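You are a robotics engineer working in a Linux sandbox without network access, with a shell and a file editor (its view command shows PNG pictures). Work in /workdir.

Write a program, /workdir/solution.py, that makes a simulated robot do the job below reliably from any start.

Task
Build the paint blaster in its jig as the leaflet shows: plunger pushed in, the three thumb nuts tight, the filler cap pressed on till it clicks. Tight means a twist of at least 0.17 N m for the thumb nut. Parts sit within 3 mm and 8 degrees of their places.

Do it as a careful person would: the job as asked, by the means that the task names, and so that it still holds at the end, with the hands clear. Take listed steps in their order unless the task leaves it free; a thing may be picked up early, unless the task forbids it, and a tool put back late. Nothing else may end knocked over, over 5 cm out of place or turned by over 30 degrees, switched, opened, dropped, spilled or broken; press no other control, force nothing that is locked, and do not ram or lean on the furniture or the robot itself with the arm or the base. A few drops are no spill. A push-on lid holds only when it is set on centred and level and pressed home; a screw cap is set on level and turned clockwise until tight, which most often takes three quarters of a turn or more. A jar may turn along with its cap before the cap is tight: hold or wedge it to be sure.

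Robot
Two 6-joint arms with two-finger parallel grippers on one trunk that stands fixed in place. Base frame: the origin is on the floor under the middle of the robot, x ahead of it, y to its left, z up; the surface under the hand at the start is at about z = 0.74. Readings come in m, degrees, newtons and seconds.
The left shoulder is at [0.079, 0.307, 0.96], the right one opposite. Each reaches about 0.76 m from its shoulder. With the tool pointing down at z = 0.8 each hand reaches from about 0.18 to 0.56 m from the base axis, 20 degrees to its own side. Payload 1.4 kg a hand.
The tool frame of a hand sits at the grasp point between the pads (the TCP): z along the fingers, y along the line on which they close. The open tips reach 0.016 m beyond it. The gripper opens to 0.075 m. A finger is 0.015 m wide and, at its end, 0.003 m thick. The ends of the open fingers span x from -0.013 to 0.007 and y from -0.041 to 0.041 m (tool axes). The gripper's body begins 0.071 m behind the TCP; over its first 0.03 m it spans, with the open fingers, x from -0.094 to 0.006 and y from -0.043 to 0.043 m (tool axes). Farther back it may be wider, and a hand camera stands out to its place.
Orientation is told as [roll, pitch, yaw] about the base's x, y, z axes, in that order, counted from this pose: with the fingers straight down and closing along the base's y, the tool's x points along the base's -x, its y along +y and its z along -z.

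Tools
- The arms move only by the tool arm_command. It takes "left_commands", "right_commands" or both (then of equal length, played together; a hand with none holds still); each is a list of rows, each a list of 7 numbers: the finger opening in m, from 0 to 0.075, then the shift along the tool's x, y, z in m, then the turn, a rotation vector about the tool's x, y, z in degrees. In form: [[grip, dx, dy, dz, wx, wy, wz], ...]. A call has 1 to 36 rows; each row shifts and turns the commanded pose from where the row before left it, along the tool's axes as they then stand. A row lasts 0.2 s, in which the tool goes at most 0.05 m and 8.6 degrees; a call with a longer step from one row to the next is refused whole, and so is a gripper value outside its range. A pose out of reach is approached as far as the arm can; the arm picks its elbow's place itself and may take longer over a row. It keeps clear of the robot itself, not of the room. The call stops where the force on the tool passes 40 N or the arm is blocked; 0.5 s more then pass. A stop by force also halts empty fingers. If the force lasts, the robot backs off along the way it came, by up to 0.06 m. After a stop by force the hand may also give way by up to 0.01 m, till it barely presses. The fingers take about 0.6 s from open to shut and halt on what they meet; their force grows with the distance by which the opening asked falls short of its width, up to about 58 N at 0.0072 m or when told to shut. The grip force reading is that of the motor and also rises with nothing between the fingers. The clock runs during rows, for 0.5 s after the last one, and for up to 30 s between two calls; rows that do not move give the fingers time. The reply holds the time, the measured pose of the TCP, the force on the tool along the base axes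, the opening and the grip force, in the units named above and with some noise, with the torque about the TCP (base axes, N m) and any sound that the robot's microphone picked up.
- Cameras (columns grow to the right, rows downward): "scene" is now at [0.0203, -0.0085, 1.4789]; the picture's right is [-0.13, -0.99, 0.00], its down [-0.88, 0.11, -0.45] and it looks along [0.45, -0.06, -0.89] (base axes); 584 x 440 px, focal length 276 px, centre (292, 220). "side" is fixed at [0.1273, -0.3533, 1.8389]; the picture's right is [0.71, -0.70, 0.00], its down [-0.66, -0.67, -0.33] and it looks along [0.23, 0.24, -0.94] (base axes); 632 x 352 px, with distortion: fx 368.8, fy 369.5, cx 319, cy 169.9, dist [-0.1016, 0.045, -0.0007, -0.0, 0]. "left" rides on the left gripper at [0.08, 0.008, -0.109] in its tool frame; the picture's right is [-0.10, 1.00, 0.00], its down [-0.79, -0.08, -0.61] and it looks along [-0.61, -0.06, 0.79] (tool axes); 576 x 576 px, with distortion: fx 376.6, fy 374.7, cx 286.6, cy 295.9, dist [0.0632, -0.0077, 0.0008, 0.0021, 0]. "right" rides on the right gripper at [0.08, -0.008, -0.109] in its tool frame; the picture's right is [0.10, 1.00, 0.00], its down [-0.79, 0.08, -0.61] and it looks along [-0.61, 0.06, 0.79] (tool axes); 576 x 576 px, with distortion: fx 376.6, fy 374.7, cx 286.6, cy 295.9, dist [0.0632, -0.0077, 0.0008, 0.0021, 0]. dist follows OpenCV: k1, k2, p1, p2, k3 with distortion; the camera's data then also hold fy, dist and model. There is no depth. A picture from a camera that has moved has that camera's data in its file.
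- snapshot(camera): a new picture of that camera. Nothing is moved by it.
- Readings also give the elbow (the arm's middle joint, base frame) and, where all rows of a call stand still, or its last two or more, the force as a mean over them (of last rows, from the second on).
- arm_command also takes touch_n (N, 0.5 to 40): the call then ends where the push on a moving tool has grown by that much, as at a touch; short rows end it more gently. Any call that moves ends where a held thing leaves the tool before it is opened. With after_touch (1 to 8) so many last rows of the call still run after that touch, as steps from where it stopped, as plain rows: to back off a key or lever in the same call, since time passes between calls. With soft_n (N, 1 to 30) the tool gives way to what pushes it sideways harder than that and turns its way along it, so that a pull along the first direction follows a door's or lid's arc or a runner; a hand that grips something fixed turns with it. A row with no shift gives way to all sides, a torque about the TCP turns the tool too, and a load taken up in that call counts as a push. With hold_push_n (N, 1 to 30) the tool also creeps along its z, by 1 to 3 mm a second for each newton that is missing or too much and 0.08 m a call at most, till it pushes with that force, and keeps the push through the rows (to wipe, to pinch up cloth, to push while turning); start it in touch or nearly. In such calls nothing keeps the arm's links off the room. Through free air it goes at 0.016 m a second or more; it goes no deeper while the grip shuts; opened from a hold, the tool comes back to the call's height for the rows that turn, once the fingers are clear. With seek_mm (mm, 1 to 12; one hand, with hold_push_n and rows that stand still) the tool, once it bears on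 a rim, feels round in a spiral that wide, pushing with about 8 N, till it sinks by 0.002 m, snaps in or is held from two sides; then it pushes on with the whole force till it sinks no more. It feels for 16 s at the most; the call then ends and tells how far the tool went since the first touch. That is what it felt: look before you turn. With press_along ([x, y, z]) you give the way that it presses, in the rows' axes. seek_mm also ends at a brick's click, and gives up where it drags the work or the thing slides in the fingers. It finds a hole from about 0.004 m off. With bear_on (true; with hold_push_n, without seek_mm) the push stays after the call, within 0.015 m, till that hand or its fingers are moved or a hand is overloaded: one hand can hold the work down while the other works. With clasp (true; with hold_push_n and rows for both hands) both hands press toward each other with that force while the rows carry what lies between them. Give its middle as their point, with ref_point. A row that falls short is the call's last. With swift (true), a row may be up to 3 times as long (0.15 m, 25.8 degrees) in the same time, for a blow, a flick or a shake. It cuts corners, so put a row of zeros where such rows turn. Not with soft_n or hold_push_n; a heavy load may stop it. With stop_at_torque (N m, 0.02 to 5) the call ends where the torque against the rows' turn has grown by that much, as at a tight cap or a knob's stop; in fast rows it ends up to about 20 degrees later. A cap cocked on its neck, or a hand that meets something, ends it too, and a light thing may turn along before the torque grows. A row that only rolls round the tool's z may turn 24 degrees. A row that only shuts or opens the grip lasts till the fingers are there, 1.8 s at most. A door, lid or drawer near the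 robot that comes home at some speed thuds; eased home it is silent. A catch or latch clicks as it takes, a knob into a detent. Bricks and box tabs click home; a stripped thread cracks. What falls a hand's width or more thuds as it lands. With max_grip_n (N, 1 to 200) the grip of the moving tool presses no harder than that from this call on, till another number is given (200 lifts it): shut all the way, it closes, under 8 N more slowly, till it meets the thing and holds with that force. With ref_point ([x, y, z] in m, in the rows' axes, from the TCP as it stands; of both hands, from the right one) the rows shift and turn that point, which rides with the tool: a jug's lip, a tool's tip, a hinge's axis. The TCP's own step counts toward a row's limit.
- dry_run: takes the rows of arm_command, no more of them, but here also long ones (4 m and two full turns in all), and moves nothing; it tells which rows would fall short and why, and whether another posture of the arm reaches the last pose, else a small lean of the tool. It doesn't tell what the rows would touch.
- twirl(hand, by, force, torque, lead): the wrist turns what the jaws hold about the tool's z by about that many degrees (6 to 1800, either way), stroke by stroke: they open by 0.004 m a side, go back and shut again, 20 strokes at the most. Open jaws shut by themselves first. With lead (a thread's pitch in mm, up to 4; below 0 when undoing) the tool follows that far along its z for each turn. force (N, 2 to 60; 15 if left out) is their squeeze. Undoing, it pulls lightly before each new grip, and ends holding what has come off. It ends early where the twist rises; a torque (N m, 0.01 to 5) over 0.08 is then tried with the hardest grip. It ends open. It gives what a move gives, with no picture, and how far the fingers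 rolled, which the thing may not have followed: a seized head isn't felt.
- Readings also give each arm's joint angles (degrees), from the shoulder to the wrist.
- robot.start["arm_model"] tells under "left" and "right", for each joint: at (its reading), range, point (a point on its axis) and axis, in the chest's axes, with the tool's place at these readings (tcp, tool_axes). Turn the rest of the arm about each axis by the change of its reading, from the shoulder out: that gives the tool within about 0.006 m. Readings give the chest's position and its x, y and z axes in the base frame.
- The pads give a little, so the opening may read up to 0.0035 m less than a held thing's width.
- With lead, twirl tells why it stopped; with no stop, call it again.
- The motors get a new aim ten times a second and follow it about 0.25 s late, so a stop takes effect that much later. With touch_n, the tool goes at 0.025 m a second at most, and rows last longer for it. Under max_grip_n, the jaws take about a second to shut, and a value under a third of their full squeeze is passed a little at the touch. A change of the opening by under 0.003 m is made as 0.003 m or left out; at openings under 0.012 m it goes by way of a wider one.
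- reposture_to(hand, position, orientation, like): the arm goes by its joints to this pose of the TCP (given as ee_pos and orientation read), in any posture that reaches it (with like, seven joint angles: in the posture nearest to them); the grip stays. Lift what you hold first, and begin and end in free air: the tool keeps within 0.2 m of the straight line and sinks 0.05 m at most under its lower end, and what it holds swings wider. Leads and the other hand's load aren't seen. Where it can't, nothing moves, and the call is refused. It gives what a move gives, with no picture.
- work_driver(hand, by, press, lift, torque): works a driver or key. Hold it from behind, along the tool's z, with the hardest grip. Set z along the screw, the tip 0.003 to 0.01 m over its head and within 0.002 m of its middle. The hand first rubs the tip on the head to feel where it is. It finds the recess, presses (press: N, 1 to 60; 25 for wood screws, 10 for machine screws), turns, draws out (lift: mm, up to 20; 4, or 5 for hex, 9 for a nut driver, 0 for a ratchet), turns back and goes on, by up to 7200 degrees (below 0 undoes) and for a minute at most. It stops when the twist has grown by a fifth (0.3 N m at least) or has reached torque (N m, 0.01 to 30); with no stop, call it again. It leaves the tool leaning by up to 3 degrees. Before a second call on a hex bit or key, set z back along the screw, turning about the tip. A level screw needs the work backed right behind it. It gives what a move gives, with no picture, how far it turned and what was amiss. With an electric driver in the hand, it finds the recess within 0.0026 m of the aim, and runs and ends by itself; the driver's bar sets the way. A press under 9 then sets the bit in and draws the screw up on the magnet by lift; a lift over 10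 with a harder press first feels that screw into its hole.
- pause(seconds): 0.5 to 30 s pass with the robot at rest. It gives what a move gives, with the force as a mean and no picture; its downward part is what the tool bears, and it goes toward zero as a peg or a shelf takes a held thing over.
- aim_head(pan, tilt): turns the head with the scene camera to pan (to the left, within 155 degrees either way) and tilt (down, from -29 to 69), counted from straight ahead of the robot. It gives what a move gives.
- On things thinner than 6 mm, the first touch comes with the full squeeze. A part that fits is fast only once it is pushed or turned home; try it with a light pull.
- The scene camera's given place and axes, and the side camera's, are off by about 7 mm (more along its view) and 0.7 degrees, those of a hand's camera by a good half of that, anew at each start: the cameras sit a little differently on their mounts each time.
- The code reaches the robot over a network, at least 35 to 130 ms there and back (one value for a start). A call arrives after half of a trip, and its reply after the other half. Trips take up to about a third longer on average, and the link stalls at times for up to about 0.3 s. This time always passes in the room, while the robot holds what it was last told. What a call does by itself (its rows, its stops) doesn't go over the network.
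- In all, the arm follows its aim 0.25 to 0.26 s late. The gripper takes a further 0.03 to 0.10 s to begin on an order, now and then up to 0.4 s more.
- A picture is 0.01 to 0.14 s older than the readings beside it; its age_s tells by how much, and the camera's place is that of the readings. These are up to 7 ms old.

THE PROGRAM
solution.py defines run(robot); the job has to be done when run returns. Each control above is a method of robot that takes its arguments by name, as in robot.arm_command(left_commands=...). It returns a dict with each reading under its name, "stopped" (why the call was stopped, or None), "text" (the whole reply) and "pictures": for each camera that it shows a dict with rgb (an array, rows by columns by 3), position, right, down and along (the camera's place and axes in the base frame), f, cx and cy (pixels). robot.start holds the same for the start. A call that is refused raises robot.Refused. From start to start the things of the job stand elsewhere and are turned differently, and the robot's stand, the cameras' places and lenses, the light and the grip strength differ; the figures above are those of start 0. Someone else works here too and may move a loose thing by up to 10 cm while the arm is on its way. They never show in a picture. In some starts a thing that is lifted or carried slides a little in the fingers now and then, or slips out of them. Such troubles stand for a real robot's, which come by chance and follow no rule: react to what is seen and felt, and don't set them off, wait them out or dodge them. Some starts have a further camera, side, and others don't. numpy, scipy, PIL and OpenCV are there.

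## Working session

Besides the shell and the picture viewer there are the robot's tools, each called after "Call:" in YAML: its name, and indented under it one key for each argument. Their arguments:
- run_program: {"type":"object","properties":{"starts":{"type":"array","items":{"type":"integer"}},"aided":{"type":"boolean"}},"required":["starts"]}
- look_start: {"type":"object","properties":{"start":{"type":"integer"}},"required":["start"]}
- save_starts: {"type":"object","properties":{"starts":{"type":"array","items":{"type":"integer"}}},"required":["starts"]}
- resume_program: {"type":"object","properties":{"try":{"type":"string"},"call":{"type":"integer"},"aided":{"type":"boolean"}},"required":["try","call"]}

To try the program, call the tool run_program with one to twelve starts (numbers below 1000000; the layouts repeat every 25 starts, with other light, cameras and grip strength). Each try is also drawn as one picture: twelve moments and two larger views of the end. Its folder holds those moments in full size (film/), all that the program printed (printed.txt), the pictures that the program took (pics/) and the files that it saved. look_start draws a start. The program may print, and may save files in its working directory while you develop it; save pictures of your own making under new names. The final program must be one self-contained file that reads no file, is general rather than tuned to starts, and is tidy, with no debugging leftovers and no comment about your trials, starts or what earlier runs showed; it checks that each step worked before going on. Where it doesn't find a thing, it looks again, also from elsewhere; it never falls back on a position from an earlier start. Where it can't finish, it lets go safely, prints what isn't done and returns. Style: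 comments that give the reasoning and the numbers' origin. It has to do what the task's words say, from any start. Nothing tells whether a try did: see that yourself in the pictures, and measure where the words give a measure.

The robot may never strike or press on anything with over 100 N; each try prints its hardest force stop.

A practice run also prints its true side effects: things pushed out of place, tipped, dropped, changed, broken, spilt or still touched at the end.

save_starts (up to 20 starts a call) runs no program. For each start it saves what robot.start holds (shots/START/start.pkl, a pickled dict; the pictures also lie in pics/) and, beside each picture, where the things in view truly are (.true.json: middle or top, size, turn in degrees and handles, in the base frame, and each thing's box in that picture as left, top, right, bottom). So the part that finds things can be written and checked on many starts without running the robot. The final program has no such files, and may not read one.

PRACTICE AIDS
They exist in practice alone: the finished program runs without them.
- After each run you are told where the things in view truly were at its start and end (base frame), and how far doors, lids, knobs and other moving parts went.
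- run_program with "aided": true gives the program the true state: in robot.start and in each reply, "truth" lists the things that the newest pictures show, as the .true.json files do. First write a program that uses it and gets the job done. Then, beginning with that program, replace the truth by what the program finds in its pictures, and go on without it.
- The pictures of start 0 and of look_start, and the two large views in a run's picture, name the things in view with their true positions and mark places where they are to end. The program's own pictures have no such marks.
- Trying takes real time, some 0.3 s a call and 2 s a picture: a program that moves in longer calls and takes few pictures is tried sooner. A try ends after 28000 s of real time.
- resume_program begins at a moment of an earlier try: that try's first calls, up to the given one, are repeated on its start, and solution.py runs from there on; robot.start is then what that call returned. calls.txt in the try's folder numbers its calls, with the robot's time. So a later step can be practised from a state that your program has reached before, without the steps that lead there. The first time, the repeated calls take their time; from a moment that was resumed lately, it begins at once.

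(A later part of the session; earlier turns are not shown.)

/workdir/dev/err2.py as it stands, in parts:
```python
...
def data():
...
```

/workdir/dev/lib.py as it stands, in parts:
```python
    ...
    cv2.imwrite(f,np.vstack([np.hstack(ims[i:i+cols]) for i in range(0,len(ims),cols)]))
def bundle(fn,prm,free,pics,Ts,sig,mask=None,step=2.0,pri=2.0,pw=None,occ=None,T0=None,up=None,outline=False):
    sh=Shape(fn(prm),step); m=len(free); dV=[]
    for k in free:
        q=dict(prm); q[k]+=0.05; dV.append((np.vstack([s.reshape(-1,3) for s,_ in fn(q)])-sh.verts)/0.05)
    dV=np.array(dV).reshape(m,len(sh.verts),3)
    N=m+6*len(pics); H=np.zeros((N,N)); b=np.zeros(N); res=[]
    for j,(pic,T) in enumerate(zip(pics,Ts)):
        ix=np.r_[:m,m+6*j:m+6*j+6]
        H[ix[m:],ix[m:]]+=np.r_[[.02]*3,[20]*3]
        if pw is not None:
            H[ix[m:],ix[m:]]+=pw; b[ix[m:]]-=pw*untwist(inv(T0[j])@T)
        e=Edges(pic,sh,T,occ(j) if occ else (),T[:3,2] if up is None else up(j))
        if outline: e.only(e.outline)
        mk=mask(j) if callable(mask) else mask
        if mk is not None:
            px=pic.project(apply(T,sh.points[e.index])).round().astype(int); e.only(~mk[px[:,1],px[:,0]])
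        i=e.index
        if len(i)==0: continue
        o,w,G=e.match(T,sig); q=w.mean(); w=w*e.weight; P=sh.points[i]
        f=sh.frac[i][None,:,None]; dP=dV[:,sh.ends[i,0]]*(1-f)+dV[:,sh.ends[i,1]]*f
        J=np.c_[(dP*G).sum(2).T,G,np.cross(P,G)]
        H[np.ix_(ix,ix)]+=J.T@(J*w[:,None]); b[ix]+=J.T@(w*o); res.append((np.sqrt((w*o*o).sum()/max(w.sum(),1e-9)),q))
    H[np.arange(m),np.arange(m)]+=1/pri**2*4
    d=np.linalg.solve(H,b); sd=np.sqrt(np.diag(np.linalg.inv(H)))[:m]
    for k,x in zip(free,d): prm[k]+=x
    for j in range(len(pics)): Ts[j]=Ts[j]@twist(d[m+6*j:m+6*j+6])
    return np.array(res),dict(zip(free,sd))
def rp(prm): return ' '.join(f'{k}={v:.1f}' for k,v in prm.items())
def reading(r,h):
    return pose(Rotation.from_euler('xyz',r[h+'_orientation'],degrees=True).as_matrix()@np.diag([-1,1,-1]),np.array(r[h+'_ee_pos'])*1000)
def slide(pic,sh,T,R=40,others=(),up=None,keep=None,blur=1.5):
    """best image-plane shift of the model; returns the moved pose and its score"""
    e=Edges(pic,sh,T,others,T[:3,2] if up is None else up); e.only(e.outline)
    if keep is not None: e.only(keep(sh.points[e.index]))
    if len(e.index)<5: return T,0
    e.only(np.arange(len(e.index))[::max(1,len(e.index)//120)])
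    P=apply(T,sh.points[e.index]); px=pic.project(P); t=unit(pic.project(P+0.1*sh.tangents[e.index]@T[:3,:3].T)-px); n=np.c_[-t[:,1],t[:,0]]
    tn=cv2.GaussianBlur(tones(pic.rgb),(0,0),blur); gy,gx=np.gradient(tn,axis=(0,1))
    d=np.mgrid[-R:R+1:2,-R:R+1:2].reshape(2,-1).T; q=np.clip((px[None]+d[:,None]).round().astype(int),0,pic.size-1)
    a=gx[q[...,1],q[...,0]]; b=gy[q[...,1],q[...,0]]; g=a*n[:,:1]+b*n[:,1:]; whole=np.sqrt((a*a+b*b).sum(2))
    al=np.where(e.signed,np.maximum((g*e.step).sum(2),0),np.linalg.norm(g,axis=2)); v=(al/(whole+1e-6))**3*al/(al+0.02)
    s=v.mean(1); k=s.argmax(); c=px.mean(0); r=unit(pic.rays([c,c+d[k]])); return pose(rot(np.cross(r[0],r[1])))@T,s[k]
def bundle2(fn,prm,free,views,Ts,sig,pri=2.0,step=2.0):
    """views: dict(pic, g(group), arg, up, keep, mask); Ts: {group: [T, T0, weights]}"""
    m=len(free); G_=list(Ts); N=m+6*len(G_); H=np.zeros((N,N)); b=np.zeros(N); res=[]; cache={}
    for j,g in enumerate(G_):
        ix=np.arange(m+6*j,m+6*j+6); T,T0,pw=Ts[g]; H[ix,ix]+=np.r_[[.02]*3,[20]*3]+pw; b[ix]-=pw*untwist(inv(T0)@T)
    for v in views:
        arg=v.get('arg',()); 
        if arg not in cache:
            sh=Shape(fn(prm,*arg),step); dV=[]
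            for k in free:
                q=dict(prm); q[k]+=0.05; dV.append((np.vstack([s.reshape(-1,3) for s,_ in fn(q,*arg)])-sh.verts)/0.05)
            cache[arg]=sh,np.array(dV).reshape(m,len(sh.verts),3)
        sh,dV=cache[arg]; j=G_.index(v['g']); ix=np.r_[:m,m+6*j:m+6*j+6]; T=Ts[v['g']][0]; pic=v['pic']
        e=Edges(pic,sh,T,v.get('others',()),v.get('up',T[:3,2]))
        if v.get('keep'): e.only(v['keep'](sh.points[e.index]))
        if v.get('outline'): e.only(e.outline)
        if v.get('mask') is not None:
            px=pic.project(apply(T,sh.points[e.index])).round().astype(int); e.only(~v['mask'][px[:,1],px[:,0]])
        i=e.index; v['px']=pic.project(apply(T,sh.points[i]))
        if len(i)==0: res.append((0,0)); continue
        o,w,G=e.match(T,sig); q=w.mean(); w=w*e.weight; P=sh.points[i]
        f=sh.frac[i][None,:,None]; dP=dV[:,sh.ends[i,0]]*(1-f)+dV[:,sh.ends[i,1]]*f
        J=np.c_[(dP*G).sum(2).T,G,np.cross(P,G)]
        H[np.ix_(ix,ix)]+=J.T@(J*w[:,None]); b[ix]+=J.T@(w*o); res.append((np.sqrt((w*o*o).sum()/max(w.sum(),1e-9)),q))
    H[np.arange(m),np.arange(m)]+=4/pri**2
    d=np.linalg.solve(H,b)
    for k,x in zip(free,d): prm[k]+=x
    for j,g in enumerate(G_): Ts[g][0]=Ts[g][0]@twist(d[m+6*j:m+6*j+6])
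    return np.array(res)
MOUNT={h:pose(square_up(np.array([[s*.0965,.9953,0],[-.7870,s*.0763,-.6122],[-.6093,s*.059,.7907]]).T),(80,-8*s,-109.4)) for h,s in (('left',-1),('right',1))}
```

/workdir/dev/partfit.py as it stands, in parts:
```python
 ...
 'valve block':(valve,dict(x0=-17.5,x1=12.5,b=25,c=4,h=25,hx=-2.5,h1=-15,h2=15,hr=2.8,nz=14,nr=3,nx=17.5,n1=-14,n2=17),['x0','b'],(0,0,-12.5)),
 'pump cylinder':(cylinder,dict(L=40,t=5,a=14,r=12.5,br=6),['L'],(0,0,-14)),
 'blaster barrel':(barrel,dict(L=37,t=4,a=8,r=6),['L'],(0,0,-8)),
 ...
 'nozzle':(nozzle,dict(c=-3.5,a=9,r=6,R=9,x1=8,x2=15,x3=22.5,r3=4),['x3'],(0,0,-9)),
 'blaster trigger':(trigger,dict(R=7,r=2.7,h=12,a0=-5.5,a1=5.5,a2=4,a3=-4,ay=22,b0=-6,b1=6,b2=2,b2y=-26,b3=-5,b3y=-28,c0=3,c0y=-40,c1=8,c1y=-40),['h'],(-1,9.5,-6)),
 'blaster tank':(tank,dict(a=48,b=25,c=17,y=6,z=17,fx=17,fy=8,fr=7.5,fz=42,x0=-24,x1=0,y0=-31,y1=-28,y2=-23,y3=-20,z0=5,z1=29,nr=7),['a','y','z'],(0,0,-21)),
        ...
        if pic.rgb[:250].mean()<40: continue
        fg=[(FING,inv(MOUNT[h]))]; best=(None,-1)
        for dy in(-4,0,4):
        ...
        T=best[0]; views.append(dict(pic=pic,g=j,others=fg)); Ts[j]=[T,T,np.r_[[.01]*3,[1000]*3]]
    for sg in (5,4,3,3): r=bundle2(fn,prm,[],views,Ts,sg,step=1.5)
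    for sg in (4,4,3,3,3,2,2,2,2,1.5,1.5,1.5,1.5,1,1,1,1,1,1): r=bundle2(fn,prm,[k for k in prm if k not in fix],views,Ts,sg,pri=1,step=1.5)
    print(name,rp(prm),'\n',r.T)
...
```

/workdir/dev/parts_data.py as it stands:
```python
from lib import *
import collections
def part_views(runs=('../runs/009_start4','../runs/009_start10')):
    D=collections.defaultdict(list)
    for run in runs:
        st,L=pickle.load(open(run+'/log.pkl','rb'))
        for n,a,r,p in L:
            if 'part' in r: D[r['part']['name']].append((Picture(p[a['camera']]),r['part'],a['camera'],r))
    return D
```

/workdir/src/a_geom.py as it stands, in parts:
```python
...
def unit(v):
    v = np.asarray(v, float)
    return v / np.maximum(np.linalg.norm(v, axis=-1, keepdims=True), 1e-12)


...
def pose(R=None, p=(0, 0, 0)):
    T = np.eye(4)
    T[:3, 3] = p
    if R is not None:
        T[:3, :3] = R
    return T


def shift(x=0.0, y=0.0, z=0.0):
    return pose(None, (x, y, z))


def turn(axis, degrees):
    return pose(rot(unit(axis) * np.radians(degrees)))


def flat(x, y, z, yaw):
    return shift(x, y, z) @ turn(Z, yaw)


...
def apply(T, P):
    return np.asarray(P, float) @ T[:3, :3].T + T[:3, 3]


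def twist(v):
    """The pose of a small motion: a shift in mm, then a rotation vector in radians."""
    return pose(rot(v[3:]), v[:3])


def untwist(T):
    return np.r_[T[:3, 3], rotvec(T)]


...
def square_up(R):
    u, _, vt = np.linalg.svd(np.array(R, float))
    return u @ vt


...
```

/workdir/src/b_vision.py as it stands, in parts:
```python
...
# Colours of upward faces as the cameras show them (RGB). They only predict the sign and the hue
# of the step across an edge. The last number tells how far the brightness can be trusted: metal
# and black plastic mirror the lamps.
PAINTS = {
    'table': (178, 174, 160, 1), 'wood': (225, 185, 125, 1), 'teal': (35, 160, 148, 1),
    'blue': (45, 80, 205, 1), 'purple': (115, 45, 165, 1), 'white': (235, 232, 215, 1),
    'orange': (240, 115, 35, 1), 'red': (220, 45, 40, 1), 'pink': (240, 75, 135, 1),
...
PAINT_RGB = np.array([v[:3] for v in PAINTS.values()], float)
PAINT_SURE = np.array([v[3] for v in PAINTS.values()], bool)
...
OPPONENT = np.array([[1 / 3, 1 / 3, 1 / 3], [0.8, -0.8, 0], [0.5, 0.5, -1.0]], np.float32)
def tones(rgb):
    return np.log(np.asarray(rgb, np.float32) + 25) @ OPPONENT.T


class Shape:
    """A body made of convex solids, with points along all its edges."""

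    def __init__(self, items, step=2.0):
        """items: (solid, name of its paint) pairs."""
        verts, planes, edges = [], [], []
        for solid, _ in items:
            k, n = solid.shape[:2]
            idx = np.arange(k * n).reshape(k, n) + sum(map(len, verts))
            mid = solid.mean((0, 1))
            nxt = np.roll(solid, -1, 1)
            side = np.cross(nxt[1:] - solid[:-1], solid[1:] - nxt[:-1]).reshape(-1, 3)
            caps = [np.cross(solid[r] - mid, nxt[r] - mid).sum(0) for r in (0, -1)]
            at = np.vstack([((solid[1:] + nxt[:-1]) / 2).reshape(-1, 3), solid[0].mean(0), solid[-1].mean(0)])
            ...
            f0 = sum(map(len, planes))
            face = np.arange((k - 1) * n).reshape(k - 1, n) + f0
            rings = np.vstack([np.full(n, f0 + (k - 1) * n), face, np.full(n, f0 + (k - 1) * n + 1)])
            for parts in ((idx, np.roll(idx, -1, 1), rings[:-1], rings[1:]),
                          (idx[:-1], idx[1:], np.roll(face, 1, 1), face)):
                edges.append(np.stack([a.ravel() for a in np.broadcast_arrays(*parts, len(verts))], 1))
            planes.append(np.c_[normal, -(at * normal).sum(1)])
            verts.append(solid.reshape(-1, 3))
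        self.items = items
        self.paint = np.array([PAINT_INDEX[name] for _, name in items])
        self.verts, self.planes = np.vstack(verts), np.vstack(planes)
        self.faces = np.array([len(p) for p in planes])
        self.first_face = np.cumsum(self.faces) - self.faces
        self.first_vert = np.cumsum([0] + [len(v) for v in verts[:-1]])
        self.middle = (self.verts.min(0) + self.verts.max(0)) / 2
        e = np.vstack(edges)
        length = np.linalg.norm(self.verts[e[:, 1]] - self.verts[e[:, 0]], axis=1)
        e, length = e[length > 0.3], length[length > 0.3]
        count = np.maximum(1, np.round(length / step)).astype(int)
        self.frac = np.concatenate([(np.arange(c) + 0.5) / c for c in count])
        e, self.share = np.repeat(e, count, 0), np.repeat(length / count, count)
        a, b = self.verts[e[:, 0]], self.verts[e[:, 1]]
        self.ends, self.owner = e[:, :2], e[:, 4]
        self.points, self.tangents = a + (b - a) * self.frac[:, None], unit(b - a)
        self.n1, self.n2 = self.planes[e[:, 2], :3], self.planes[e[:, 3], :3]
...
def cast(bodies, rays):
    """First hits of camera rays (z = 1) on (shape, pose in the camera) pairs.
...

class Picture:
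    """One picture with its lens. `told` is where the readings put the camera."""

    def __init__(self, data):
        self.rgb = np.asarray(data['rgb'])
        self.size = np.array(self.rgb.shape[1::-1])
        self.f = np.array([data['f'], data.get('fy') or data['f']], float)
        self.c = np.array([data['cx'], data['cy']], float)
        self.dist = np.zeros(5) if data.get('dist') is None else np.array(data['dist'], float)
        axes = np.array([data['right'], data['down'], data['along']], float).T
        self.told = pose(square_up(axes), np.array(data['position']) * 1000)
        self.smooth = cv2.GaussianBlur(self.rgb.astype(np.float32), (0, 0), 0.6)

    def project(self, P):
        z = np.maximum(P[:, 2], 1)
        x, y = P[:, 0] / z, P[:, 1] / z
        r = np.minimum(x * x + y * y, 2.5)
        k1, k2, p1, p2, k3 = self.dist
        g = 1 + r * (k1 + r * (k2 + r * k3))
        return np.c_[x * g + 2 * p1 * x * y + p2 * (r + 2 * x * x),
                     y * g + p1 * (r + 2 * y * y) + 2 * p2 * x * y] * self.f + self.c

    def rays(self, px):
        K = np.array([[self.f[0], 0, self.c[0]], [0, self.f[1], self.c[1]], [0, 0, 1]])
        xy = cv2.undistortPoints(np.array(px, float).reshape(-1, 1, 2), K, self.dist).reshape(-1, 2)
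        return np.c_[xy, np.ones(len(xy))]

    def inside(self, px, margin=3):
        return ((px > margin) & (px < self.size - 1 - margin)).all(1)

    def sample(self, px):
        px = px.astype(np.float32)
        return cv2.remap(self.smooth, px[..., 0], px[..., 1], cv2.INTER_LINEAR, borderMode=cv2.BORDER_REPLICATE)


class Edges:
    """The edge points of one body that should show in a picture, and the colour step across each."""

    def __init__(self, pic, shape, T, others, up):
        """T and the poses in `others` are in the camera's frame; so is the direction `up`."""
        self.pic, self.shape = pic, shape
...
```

View /workdir/tmp/a.png

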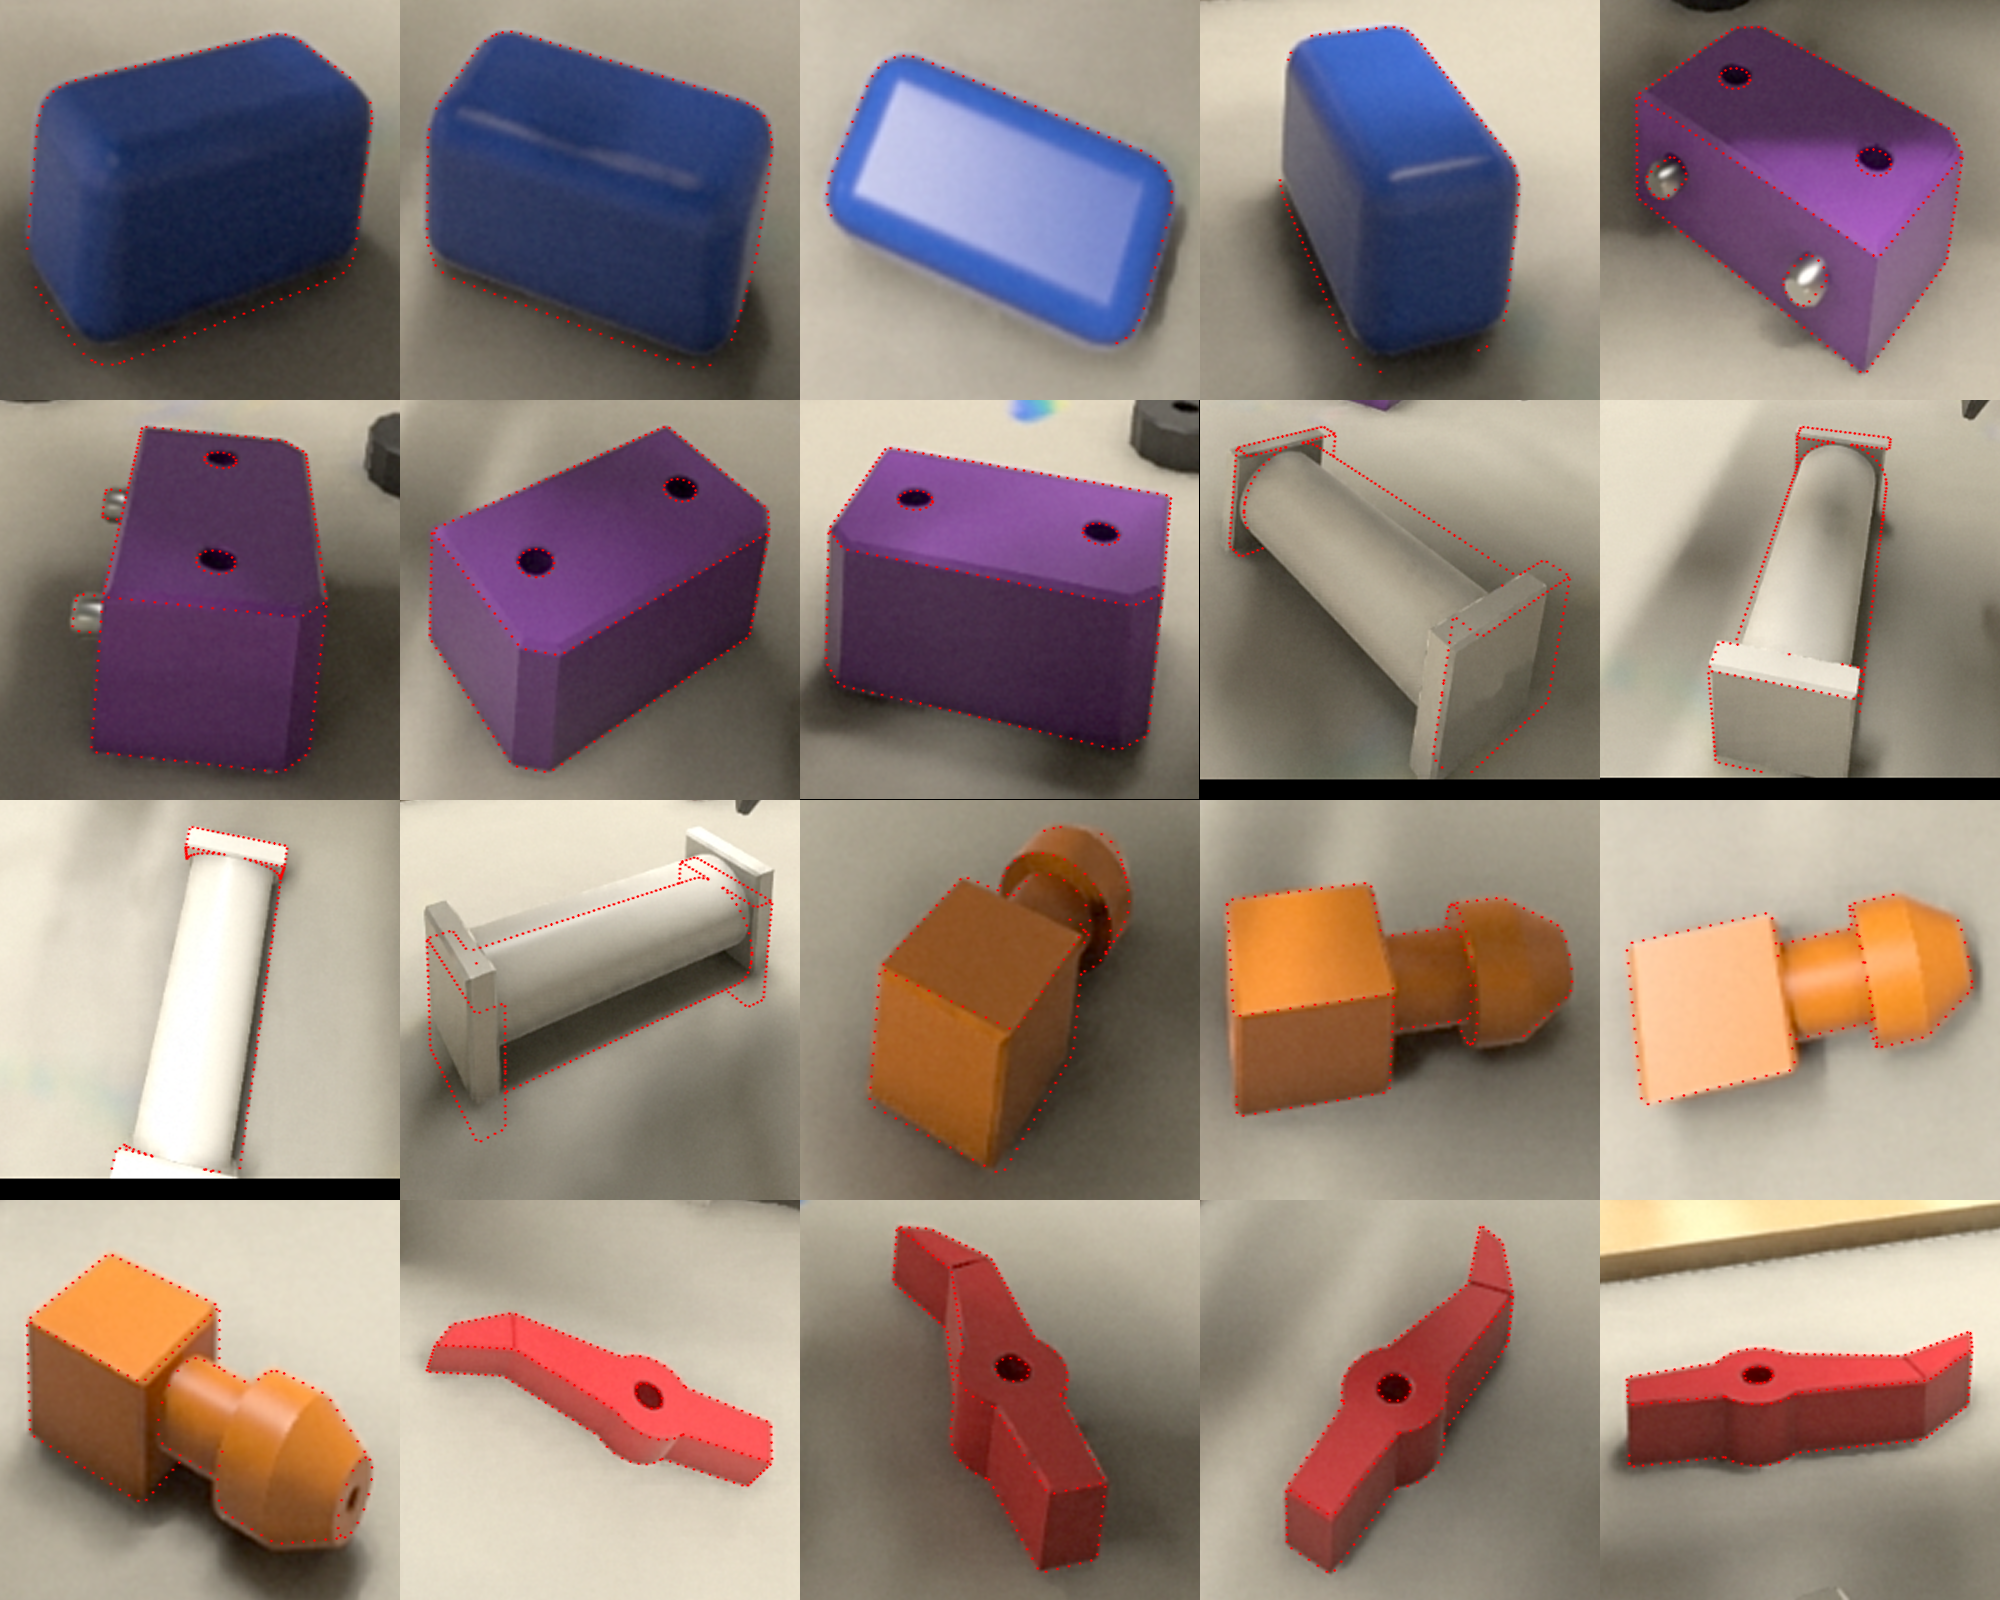

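```bash
cd /workdir; cp src/b_vision.py dev/old_vision.py; python3 - <<'E'
s=open('src/b_vision.py').read()
a=s.index('class Picture:')
head=s[:a]
head=head.replace("""# of the step across an edge. The last number tells how far the brightness can be trusted: metal
# and black plastic mirror the lamps.""","""# of the step across an edge. The last number is 0 where the brightness can't be foretold: metal
# mirrors the lamps, and white plastic is brighter or darker than the table as the shadows fall.""").replace("'white': (235, 232, 215, 1)","'white': (225, 220, 203, 0)")
head=head.replace("""    def __init__(self, items, step=2.0):
        \"\"\"items: (solid, name of its paint) pairs.\"\"\"
""","""    def __init__(self, items, step=2.0, rough=False):
        \"\"\"items: (solid, name of its paint) pairs. A rough body is known by its texture alone.\"\"\"
""").replace("        self.items = items\n","        self.items, self.rough = items, rough\n").replace("""        self.middle = (self.verts.min(0) + self.verts.max(0)) / 2
""","""        self.middle = (self.verts.min(0) + self.verts.max(0)) / 2
        self.radius = np.linalg.norm(self.verts - self.middle, axis=1).max()
""")
tail='''class Picture:
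    """One picture with its lens. `cam` is the camera's pose: as told at first, then as corrected."""

    def __init__(self, data):
        self.rgb = np.asarray(data['rgb'])
        self.size = np.array(self.rgb.shape[1::-1])
        self.f = np.array([data['f'], data.get('fy') or data['f']], float)
        self.c = np.array([data['cx'], data['cy']], float)
        self.dist = np.zeros(5) if data.get('dist') is None else np.array(data['dist'], float)
        axes = np.array([data['right'], data['down'], data['along']], float).T
        self.cam = self.told = pose(square_up(axes), np.array(data['position']) * 1000)
        self.layers = {}

    def project(self, P):
        """Pixels of points given in the camera's frame."""
        z = np.maximum(P[..., 2], 1)
        x, y = P[..., 0] / z, P[..., 1] / z
        r = np.minimum(x * x + y * y, 2.5)
        k1, k2, p1, p2, k3 = self.dist
        g = 1 + r * (k1 + r * (k2 + r * k3))
        return np.stack([x * g + 2 * p1 * x * y + p2 * (r + 2 * x * x),
                         y * g + p1 * (r + 2 * y * y) + 2 * p2 * x * y], -1) * self.f + self.c

    def pixels(self, P):
        return self.project(apply(inv(self.cam), P))

    def rays(self, px):
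        K = np.array([[self.f[0], 0, self.c[0]], [0, self.f[1], self.c[1]], [0, 0, 1]])
        xy = cv2.undistortPoints(np.array(px, float).reshape(-1, 1, 2), K, self.dist).reshape(-1, 2)
        return np.c_[xy, np.ones(len(xy))]

    def on_level(self, px, z):
        """Where the pixels' rays meet the level z."""
        r = self.rays(px) @ self.cam[:3, :3].T
        return self.cam[:3, 3] + r * ((z - self.cam[2, 3]) / np.minimum(r[:, 2:], -1e-3))

    def inside(self, px, margin=3):
        return ((px > margin) & (px < self.size - 1 - margin)).all(-1)

    def scale(self, p):
        """Pixels to the mm at a point."""
        return self.f[0] / max(apply(inv(self.cam), p)[2], 20)

    def layer(self, blur, pitch=0):
        """The picture smoothed; with a pitch in pixels, bright just where it has stripes that fine."""
        if (blur, pitch) not in self.layers:
            image = self.rgb.astype(np.float32)
            if pitch:
                def disc(d):
                    return cv2.getStructuringElement(cv2.MORPH_ELLIPSE, (int(d) | 1,) * 2)
                grey = np.log(cv2.GaussianBlur(image.mean(2), (0, 0), 0.6) + 25)
                lines = np.maximum(*(cv2.morphologyEx(grey, op, disc(pitch * 0.8 + 2))
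                                     for op in (cv2.MORPH_TOPHAT, cv2.MORPH_BLACKHAT)))
                lines = cv2.morphologyEx(np.clip((lines - 0.06) / 0.1, 0, 1), cv2.MORPH_CLOSE, disc(pitch * 1.2))
                image = np.dstack([60 + 100 * cv2.morphologyEx(lines, cv2.MORPH_OPEN, disc(pitch * 1.6))] * 3)
            self.layers[blur, pitch] = cv2.GaussianBlur(image, (0, 0), blur)
        return self.layers[blur, pitch]


def sample(image, px):
    px = px.astype(np.float32)
    return cv2.remap(image, px[..., 0], px[..., 1], cv2.INTER_LINEAR, borderMode=cv2.BORDER_REPLICATE)


class Edges:
    """The edge points of one body that should show in a picture, and the colour step across each."""

    def __init__(self, pic, shape, T, others=(), most=600):
        self.pic, self.shape = pic, shape
        # The turns of the spring are 3.4 mm apart.
        self.pitch = max(2, round(3.4 * pic.scale(apply(T, shape.middle)))) if shape.rough else 0
        eye = inv(pic.cam)
        bodies = [(s, eye @ B) for s, B in [(shape, T)] + list(others)]
        T, up = bodies[0][1], eye[:3, 2]
        sight = inv(T)[:3, 3] - shape.points
        a, b = (sight * shape.n1).sum(1) > 0, (sight * shape.n2).sum(1) > 0
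        i = np.nonzero((a != b) | (a & shape.sharp))[0]
        P = apply(T, shape.points[i])
        keep = pic.inside(pic.project(P)) & (P[:, 2] > 20) & (np.hypot(P[:, 0], P[:, 1]) < 1.55 * P[:, 2])
        thin = max(1.0, keep.sum() / most)
        self.framed = keep.mean() if len(keep) else 0.0
        keep = np.nonzero(keep)[0][np.arange(0, keep.sum() - 0.5, thin).astype(int)]
        i, P = i[keep], P[keep]
        # Two rays pass a hair to either side of each point and tell what is seen there.
        across = np.cross(P, shape.tangents[i] @ T[:3, :3].T)
        slant = np.linalg.norm(across, axis=1) / np.linalg.norm(P, axis=1)
        both = np.vstack([P + 0.06 * unit(across), P - 0.06 * unit(across)])
        depth, normal, paint, who = (v.reshape((2, len(i)) + v.shape[1:]) for v in cast(bodies, both / both[:, 2:]))
        # Light comes from above: upright faces get about a third of what level ones get.
        normal[who < 0] = up
        shade = 0.38 + 0.62 * np.clip(normal @ up, -0.2, 1)
        look = tones(PAINT_RGB[paint] * shade[..., None])
        step = look[0] - look[1]
        self.outline = paint[0] != paint[1]
        if shape.rough:
            step = np.outer((who[0] == 0) * 1.0 - (who[1] == 0), X)
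        # Shadows change the brightness and not the hue, so the hue leads wherever it changes.
        coloured = np.linalg.norm(step[:, 1:], axis=1) > 0.3
        sure = PAINT_SURE[paint].all(0) | shape.rough
        self.gain = np.where(coloured[:, None], (0.3, 1, 1), 1)
        step *= self.gain
        step[~sure, 0] = 0
        self.signed = coloured | (sure & (np.linalg.norm(step, axis=1) > 0.15))
        self.step, self.index = unit(step), i
        # An outline between two paints is a true step; a crease is rounded and only shaded.
        self.weight = np.where(self.outline, 1.0, 0.5) * np.minimum(
            thin * shape.share[i] * slant * pic.f[0] / P[:, 2] / 4, 1.5)
        hidden = depth.min(0) < P[:, 2] - 1.0
        self.clear = self.framed * (1 - (hidden & (who > 0).any(0)).sum() / max(len(i), 1))
        shows = self.signed | (~sure & (self.outline | ((normal[0] * normal[1]).sum(1) < 0.82)))
        self.only(~hidden & (who == 0).any(0) & (slant > 0.2) & shows)

    def only(self, keep):
        for name in ('index', 'step', 'gain', 'signed', 'outline', 'weight'):
            setattr(self, name, getattr(self, name)[keep])
        return self

    def lay(self, T):
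        """The points' pixels, the normals there, and how a pixel moves as its point moves in the body."""
        T = inv(self.pic.cam) @ T
        P = apply(T, self.shape.points[self.index])
        px = self.pic.project(P)
        slope = np.stack([self.pic.project(P + 0.05 * T[:3, k]) - px for k in range(3)], 2) / 0.05
        t = unit(np.einsum('nij,nj->ni', slope, self.shape.tangents[self.index]))
        return px, np.c_[-t[:, 1], t[:, 0]], slope

    def likeness(self, rise):
        """How much of each rise (points, places, tones) is of the kind that the point expects."""
        rise = rise * self.gain[:, None].astype(np.float32)
        along = np.maximum(np.einsum('nsc,nc->ns', rise, self.step.astype(np.float32)), 0)
        whole = np.sqrt(np.einsum('nsc,nsc->ns', rise, rise)) + 1e-6
        # Edges between two greys are faint; they count from half the strength on.
        return np.where(self.signed[:, None], along ** 3 / whole ** 2, 2 * whole)

    def match(self, T, reach):
        """Offsets in pixels to the like steps in the picture, sought about `reach` pixels round.

        Also gives how sure each is (0 to 1) and how it changes as the point moves in the body's axes.
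        """
        px, n, slope = self.lay(T)
        coarse = max(1, round(reach / 3))
        image = self.pic.layer(0.6 * coarse, self.pitch)
        half = round(2.5 * reach / coarse + 2)
        s = np.arange(-half, half + 0.1, 0.5) * coarse
        line, t = px[:, None] + n[:, None] * s[:, None], n[:, None, ::-1] * (1, -1)
        v = sum(sample(image, line + k * t) for k in (-1.2, 0, 1.2)) / 3
        # Steps are taken relative to one level for each line: a log would pull them to the dark side.
        level = v[:, np.abs(s) <= reach + 1.5].mean(1, keepdims=True) + 25
        g = self.likeness(((v[:, 2:] - v[:, :-2]) / level) @ OPPONENT.T)
        left, mid, right = g[:, :-2], g[:, 1:-1], g[:, 2:]
        at = s[2:-2] + 0.25 * coarse * (left - right) / np.minimum(left - 2 * mid + right, -1e-9)
        # Each peak votes by its strength (a step of 6% a pixel counts half) and by its nearness.
        vote = np.where((mid >= left) & (mid > right), mid ** 2 / (mid ** 2 + 0.06 ** 2), 0)
        at = np.where(vote > 0, at, 0)
        vote *= np.exp(-0.5 * (at / reach) ** 2)
        total = np.maximum(vote.sum(1), 1e-9)
        offset = (vote * at).sum(1) / total
        spread = (vote * (at - offset[:, None]) ** 2).sum(1) / total
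        sure = np.minimum(total, 1) / (1 + spread / (0.4 + 0.25 * reach ** 2))
        return offset, sure, np.einsum('ni,nij->nj', n, slope)


def spread_of(mm, degrees):
    """Six standard deviations, in the units of a twist."""
    return np.r_[np.broadcast_to(mm, 3), np.radians(np.broadcast_to(degrees, 3))]


class Fit:
    """Draws a body's edges onto those in a picture, from coarse to fine.

    The body is expected at `prior`, give or take `spread` along and about the axes of `frame`.
    T is the pose found, score the share of its edges that the picture bears out, and info the
    information that the picture gives on a twist in that frame.
    """

    def __init__(self, pic, shape, T, spread, reach, others=(), frame=None, prior=None, most=600):
        prior = T if prior is None else prior
        self.frame = F = shift(*apply(prior, shape.middle)) if frame is None else frame
        self.T, self.score, self.info, self.clear, self.length = T, 0.0, np.zeros((6, 6)), 0.0, 0.0
        for reach in [r for r in (24, 16, 11, 7.5, 5, 3.3, 2.2, 1.5) if r <= reach] + [1.0]:
            edges = Edges(pic, shape, self.T, others, most)
            if reach > 3 and edges.outline.sum() > 12:
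                edges.only(edges.outline)
            if len(edges.index) < 6:
                self.score = 0.0
                return
            for _ in range(3):
                offset, sure, G = edges.match(self.T, reach)
                B = inv(F) @ self.T
                G = G @ B[:3, :3].T
                J = np.c_[G, np.cross(apply(B, shape.points[edges.index]), G)]
                # The points' errors aren't independent: one of unit weight is taken as good to a pixel.
                w = sure * edges.weight / max(1.0, reach / 2) ** 2
                self.info = J.T @ (J * w[:, None])
                away = untwist(B @ inv(prior) @ F)
                d = np.linalg.solve(self.info + np.diag(spread ** -2.0), J.T @ (w * offset) - away / spread ** 2)
                self.T = F @ twist(d) @ B
            self.score = np.average(sure, weights=edges.weight)
            self.clear, self.length = edges.clear, 4 * edges.weight.sum()


def search(pic, shape, T, radius, turns, others=(), count=4):
    """The likeliest poses of a body that lies as at T, but shifted and turned on its level."""
    middle = apply(T, shape.middle)
    scale = pic.scale(middle)
    # The grid is a 15th of the body's radius wide, but between 1.3 and 5 pixels.
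    cell = np.clip(shape.radius * scale / 15, 1.3, 5)
    steps = np.arange(-round(radius * scale / cell), round(radius * scale / cell) + 1) * cell / scale
    grid = np.array([(x, y, 0) for x in steps for y in steps if np.hypot(x, y) <= radius + 1])
    eye, found, slopes = inv(pic.cam), [], None
    for angle in turns:
        B = shift(*middle) @ turn(Z, angle) @ shift(*-middle) @ T
        edges = Edges(pic, shape, B, most=160)
        if len(edges.index) < 8:
            continue
        if slopes is None:
            blur = round(cell * 0.6, 1)
            slopes = np.dstack(np.gradient(tones(pic.layer(blur, edges.pitch)) * (blur / 0.6) ** 0.5, axis=(1, 0)))
        n = edges.lay(B)[1].astype(np.float32)[:, None]
        px = pic.project(apply(eye @ B, shape.points[edges.index])[:, None] + grid @ eye[:3, :3].T)
        g = slopes[tuple(np.clip(px + 0.5, 0, pic.size - 1).astype(int).T[::-1].swapaxes(1, 2))]
        like = edges.likeness(g[..., :3] * n[..., :1] + g[..., 3:] * n[..., 1:])
        stray = edges.likeness(g[..., :3] * n[..., 1:] - g[..., 3:] * n[..., :1])
        # A step counts if it runs along the edge, not across it.
        vote = like ** 2 / (like ** 2 + 6 * stray ** 2 + 0.04 ** 2) * pic.inside(px)
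        score = edges.weight @ vote / edges.weight.sum()
        for k in np.argsort(-score)[:12]:
            found.append((score[k], shift(*grid[k]) @ B))
    best = []
    for _, B in sorted(found, key=lambda f: -f[0]):
        if all(np.abs(apply(B, shape.verts) - apply(C, shape.verts)).max() > 3.5 * cell / scale for C in best):
            best.append(B)
            if len(best) == count:
                break
    return [Fit(pic, shape, B, spread_of((6, 6, 1.5), (0.7, 0.7, 8)), 1.7 * cell, others, most=250) for B in best]
'''
open('src/b_vision.py','w').write(head+tail)
s=open('dev/lib.py').read()
s=s[:s.index('def bundle(')]+'''def rp(prm): return ' '.join(f'{k}={v:.1f}' for k,v in prm.items())
'''+s[s.index('def reading'):s.index('def slide')]+s[s.index('def bundle2'):]
s=s.replace("e=Edges(pic,sh,T,v.get('others',()),v.get('up',T[:3,2]))","e=Edges(pic,sh,T,v.get('others',()),most=2000)").replace("pic.project(apply(T,sh.points[e.index]))","pic.pixels(apply(T,sh.points[e.index]))").replace("pic.project(apply(T,sh.points[i]))","pic.pixels(apply(T,sh.points[i]))")
s+='''def outline(pic,sh,T,others=()): return pic.pixels(apply(T,sh.points[Edges(pic,sh,T,others,2000).index]))
'''
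open('dev/lib.py','w').write(s)
s=open('dev/partfit.py').read()
a=s.index("        fg=[(FING"); b=s.index("    for sg in (5,4,3,3)")
s=s[:a]+'''        fg=[(FING,pic.cam@inv(MOUNT[h]))]; ty=-t['tilt']
        T=flat(*np.array(t['centre'])*1000,t['yaw'])@turn(Y,ty)@shift(*off); sh=Shape(fn(prm),1.5,rough='spring' in name)
        fits=[f for dz in (-6,0,6) for f in search(pic,sh,shift(0,0,dz)@T,24,(-6,-3,0,3,6),fg,2)]
        fits=[Fit(pic,sh,f.T,spread_of(5,2),3.3,fg) for f in fits]
        T=max(fits,key=lambda f:f.score).T; views.append(dict(pic=pic,g=j,others=fg)); Ts[j]=[T,T,np.r_[[.01]*3,[1000]*3]]
'''+s[b:].replace("for sg in (5,4,3,3)","for sg in (2,2)").replace("(4,4,3,3,3,2,2","(3,3,3,2,2")
s=s.replace("dict(L=40,t=5,a=14,r=12.5,br=6),['L']","dict(L=40,t=5,a=14,r=12,br=6),['L','a']").replace("dict(R=7,r=2.7,h=12,a0=-5.5,a1=5.5,a2=4,a3=-4,ay=22,b0=-6,b1=6,b2=2,b2y=-26,b3=-5,b3y=-28,c0=3,c0y=-40,c1=8,c1y=-40),['h']","dict(R=8,r=2.5,h=11.5,a0=-5,a1=5.4,a2=3,a3=-4.7,ay=22,b0=-5.8,b1=6.7,b2=1.7,b2y=-26,b3=-6,b3y=-28,c0=2,c0y=-39,c1=7.8,c1y=-41),['ay','c1y','a3']")
open('dev/partfit.py','w').write(s)
E
cd dev; time python3 partfit.py chamber cylinder barrel plunger tank
```

```text
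air chamber a=10.8 b=21.0 h=25.7 r=4.5 
 [[0.2  0.26 0.1  0.19]
 [0.84 0.76 0.96 0.69]]
pump cylinder L=40.0 t=5.2 a=14.0 r=12.4 br=6.0 
 [[0.42 0.5  0.37 0.46 0.43 0.47 0.5  0.51 0.48 0.31]
 [0.51 0.62 0.62 0.48 0.58 0.5  0.61 0.66 0.47 0.66]]
blaster barrel L=37.0 t=4.8 a=8.0 r=6.1 
 [[0.33 0.27 0.18 0.28]
 [0.74 0.71 0.69 0.69]]
blaster plunger k=31.2 a=11.0 r=4.7 
 [[0.33 0.35 0.28 0.51 0.46]
 [0.73 0.67 0.67 0.42 0.54]]
blaster tank a=48.0 b=26.0 c=19.7 y=6.0 z=17.0 fx=17.9 fy=7.9 fr=7.8 fz=43.5 x0=-22.2 x1=-0.7 y0=-31.5 y1=-27.1 y2=-22.8 y3=-20.0 z0=4.5 z1=30.4 nr=7.8 
 [[0.47 0.39 0.29 0.65]
 [0.31 0.26 0.69 0.06]]
real	0m15.591s
user	0m15.186s
sys	0m0.600s
```

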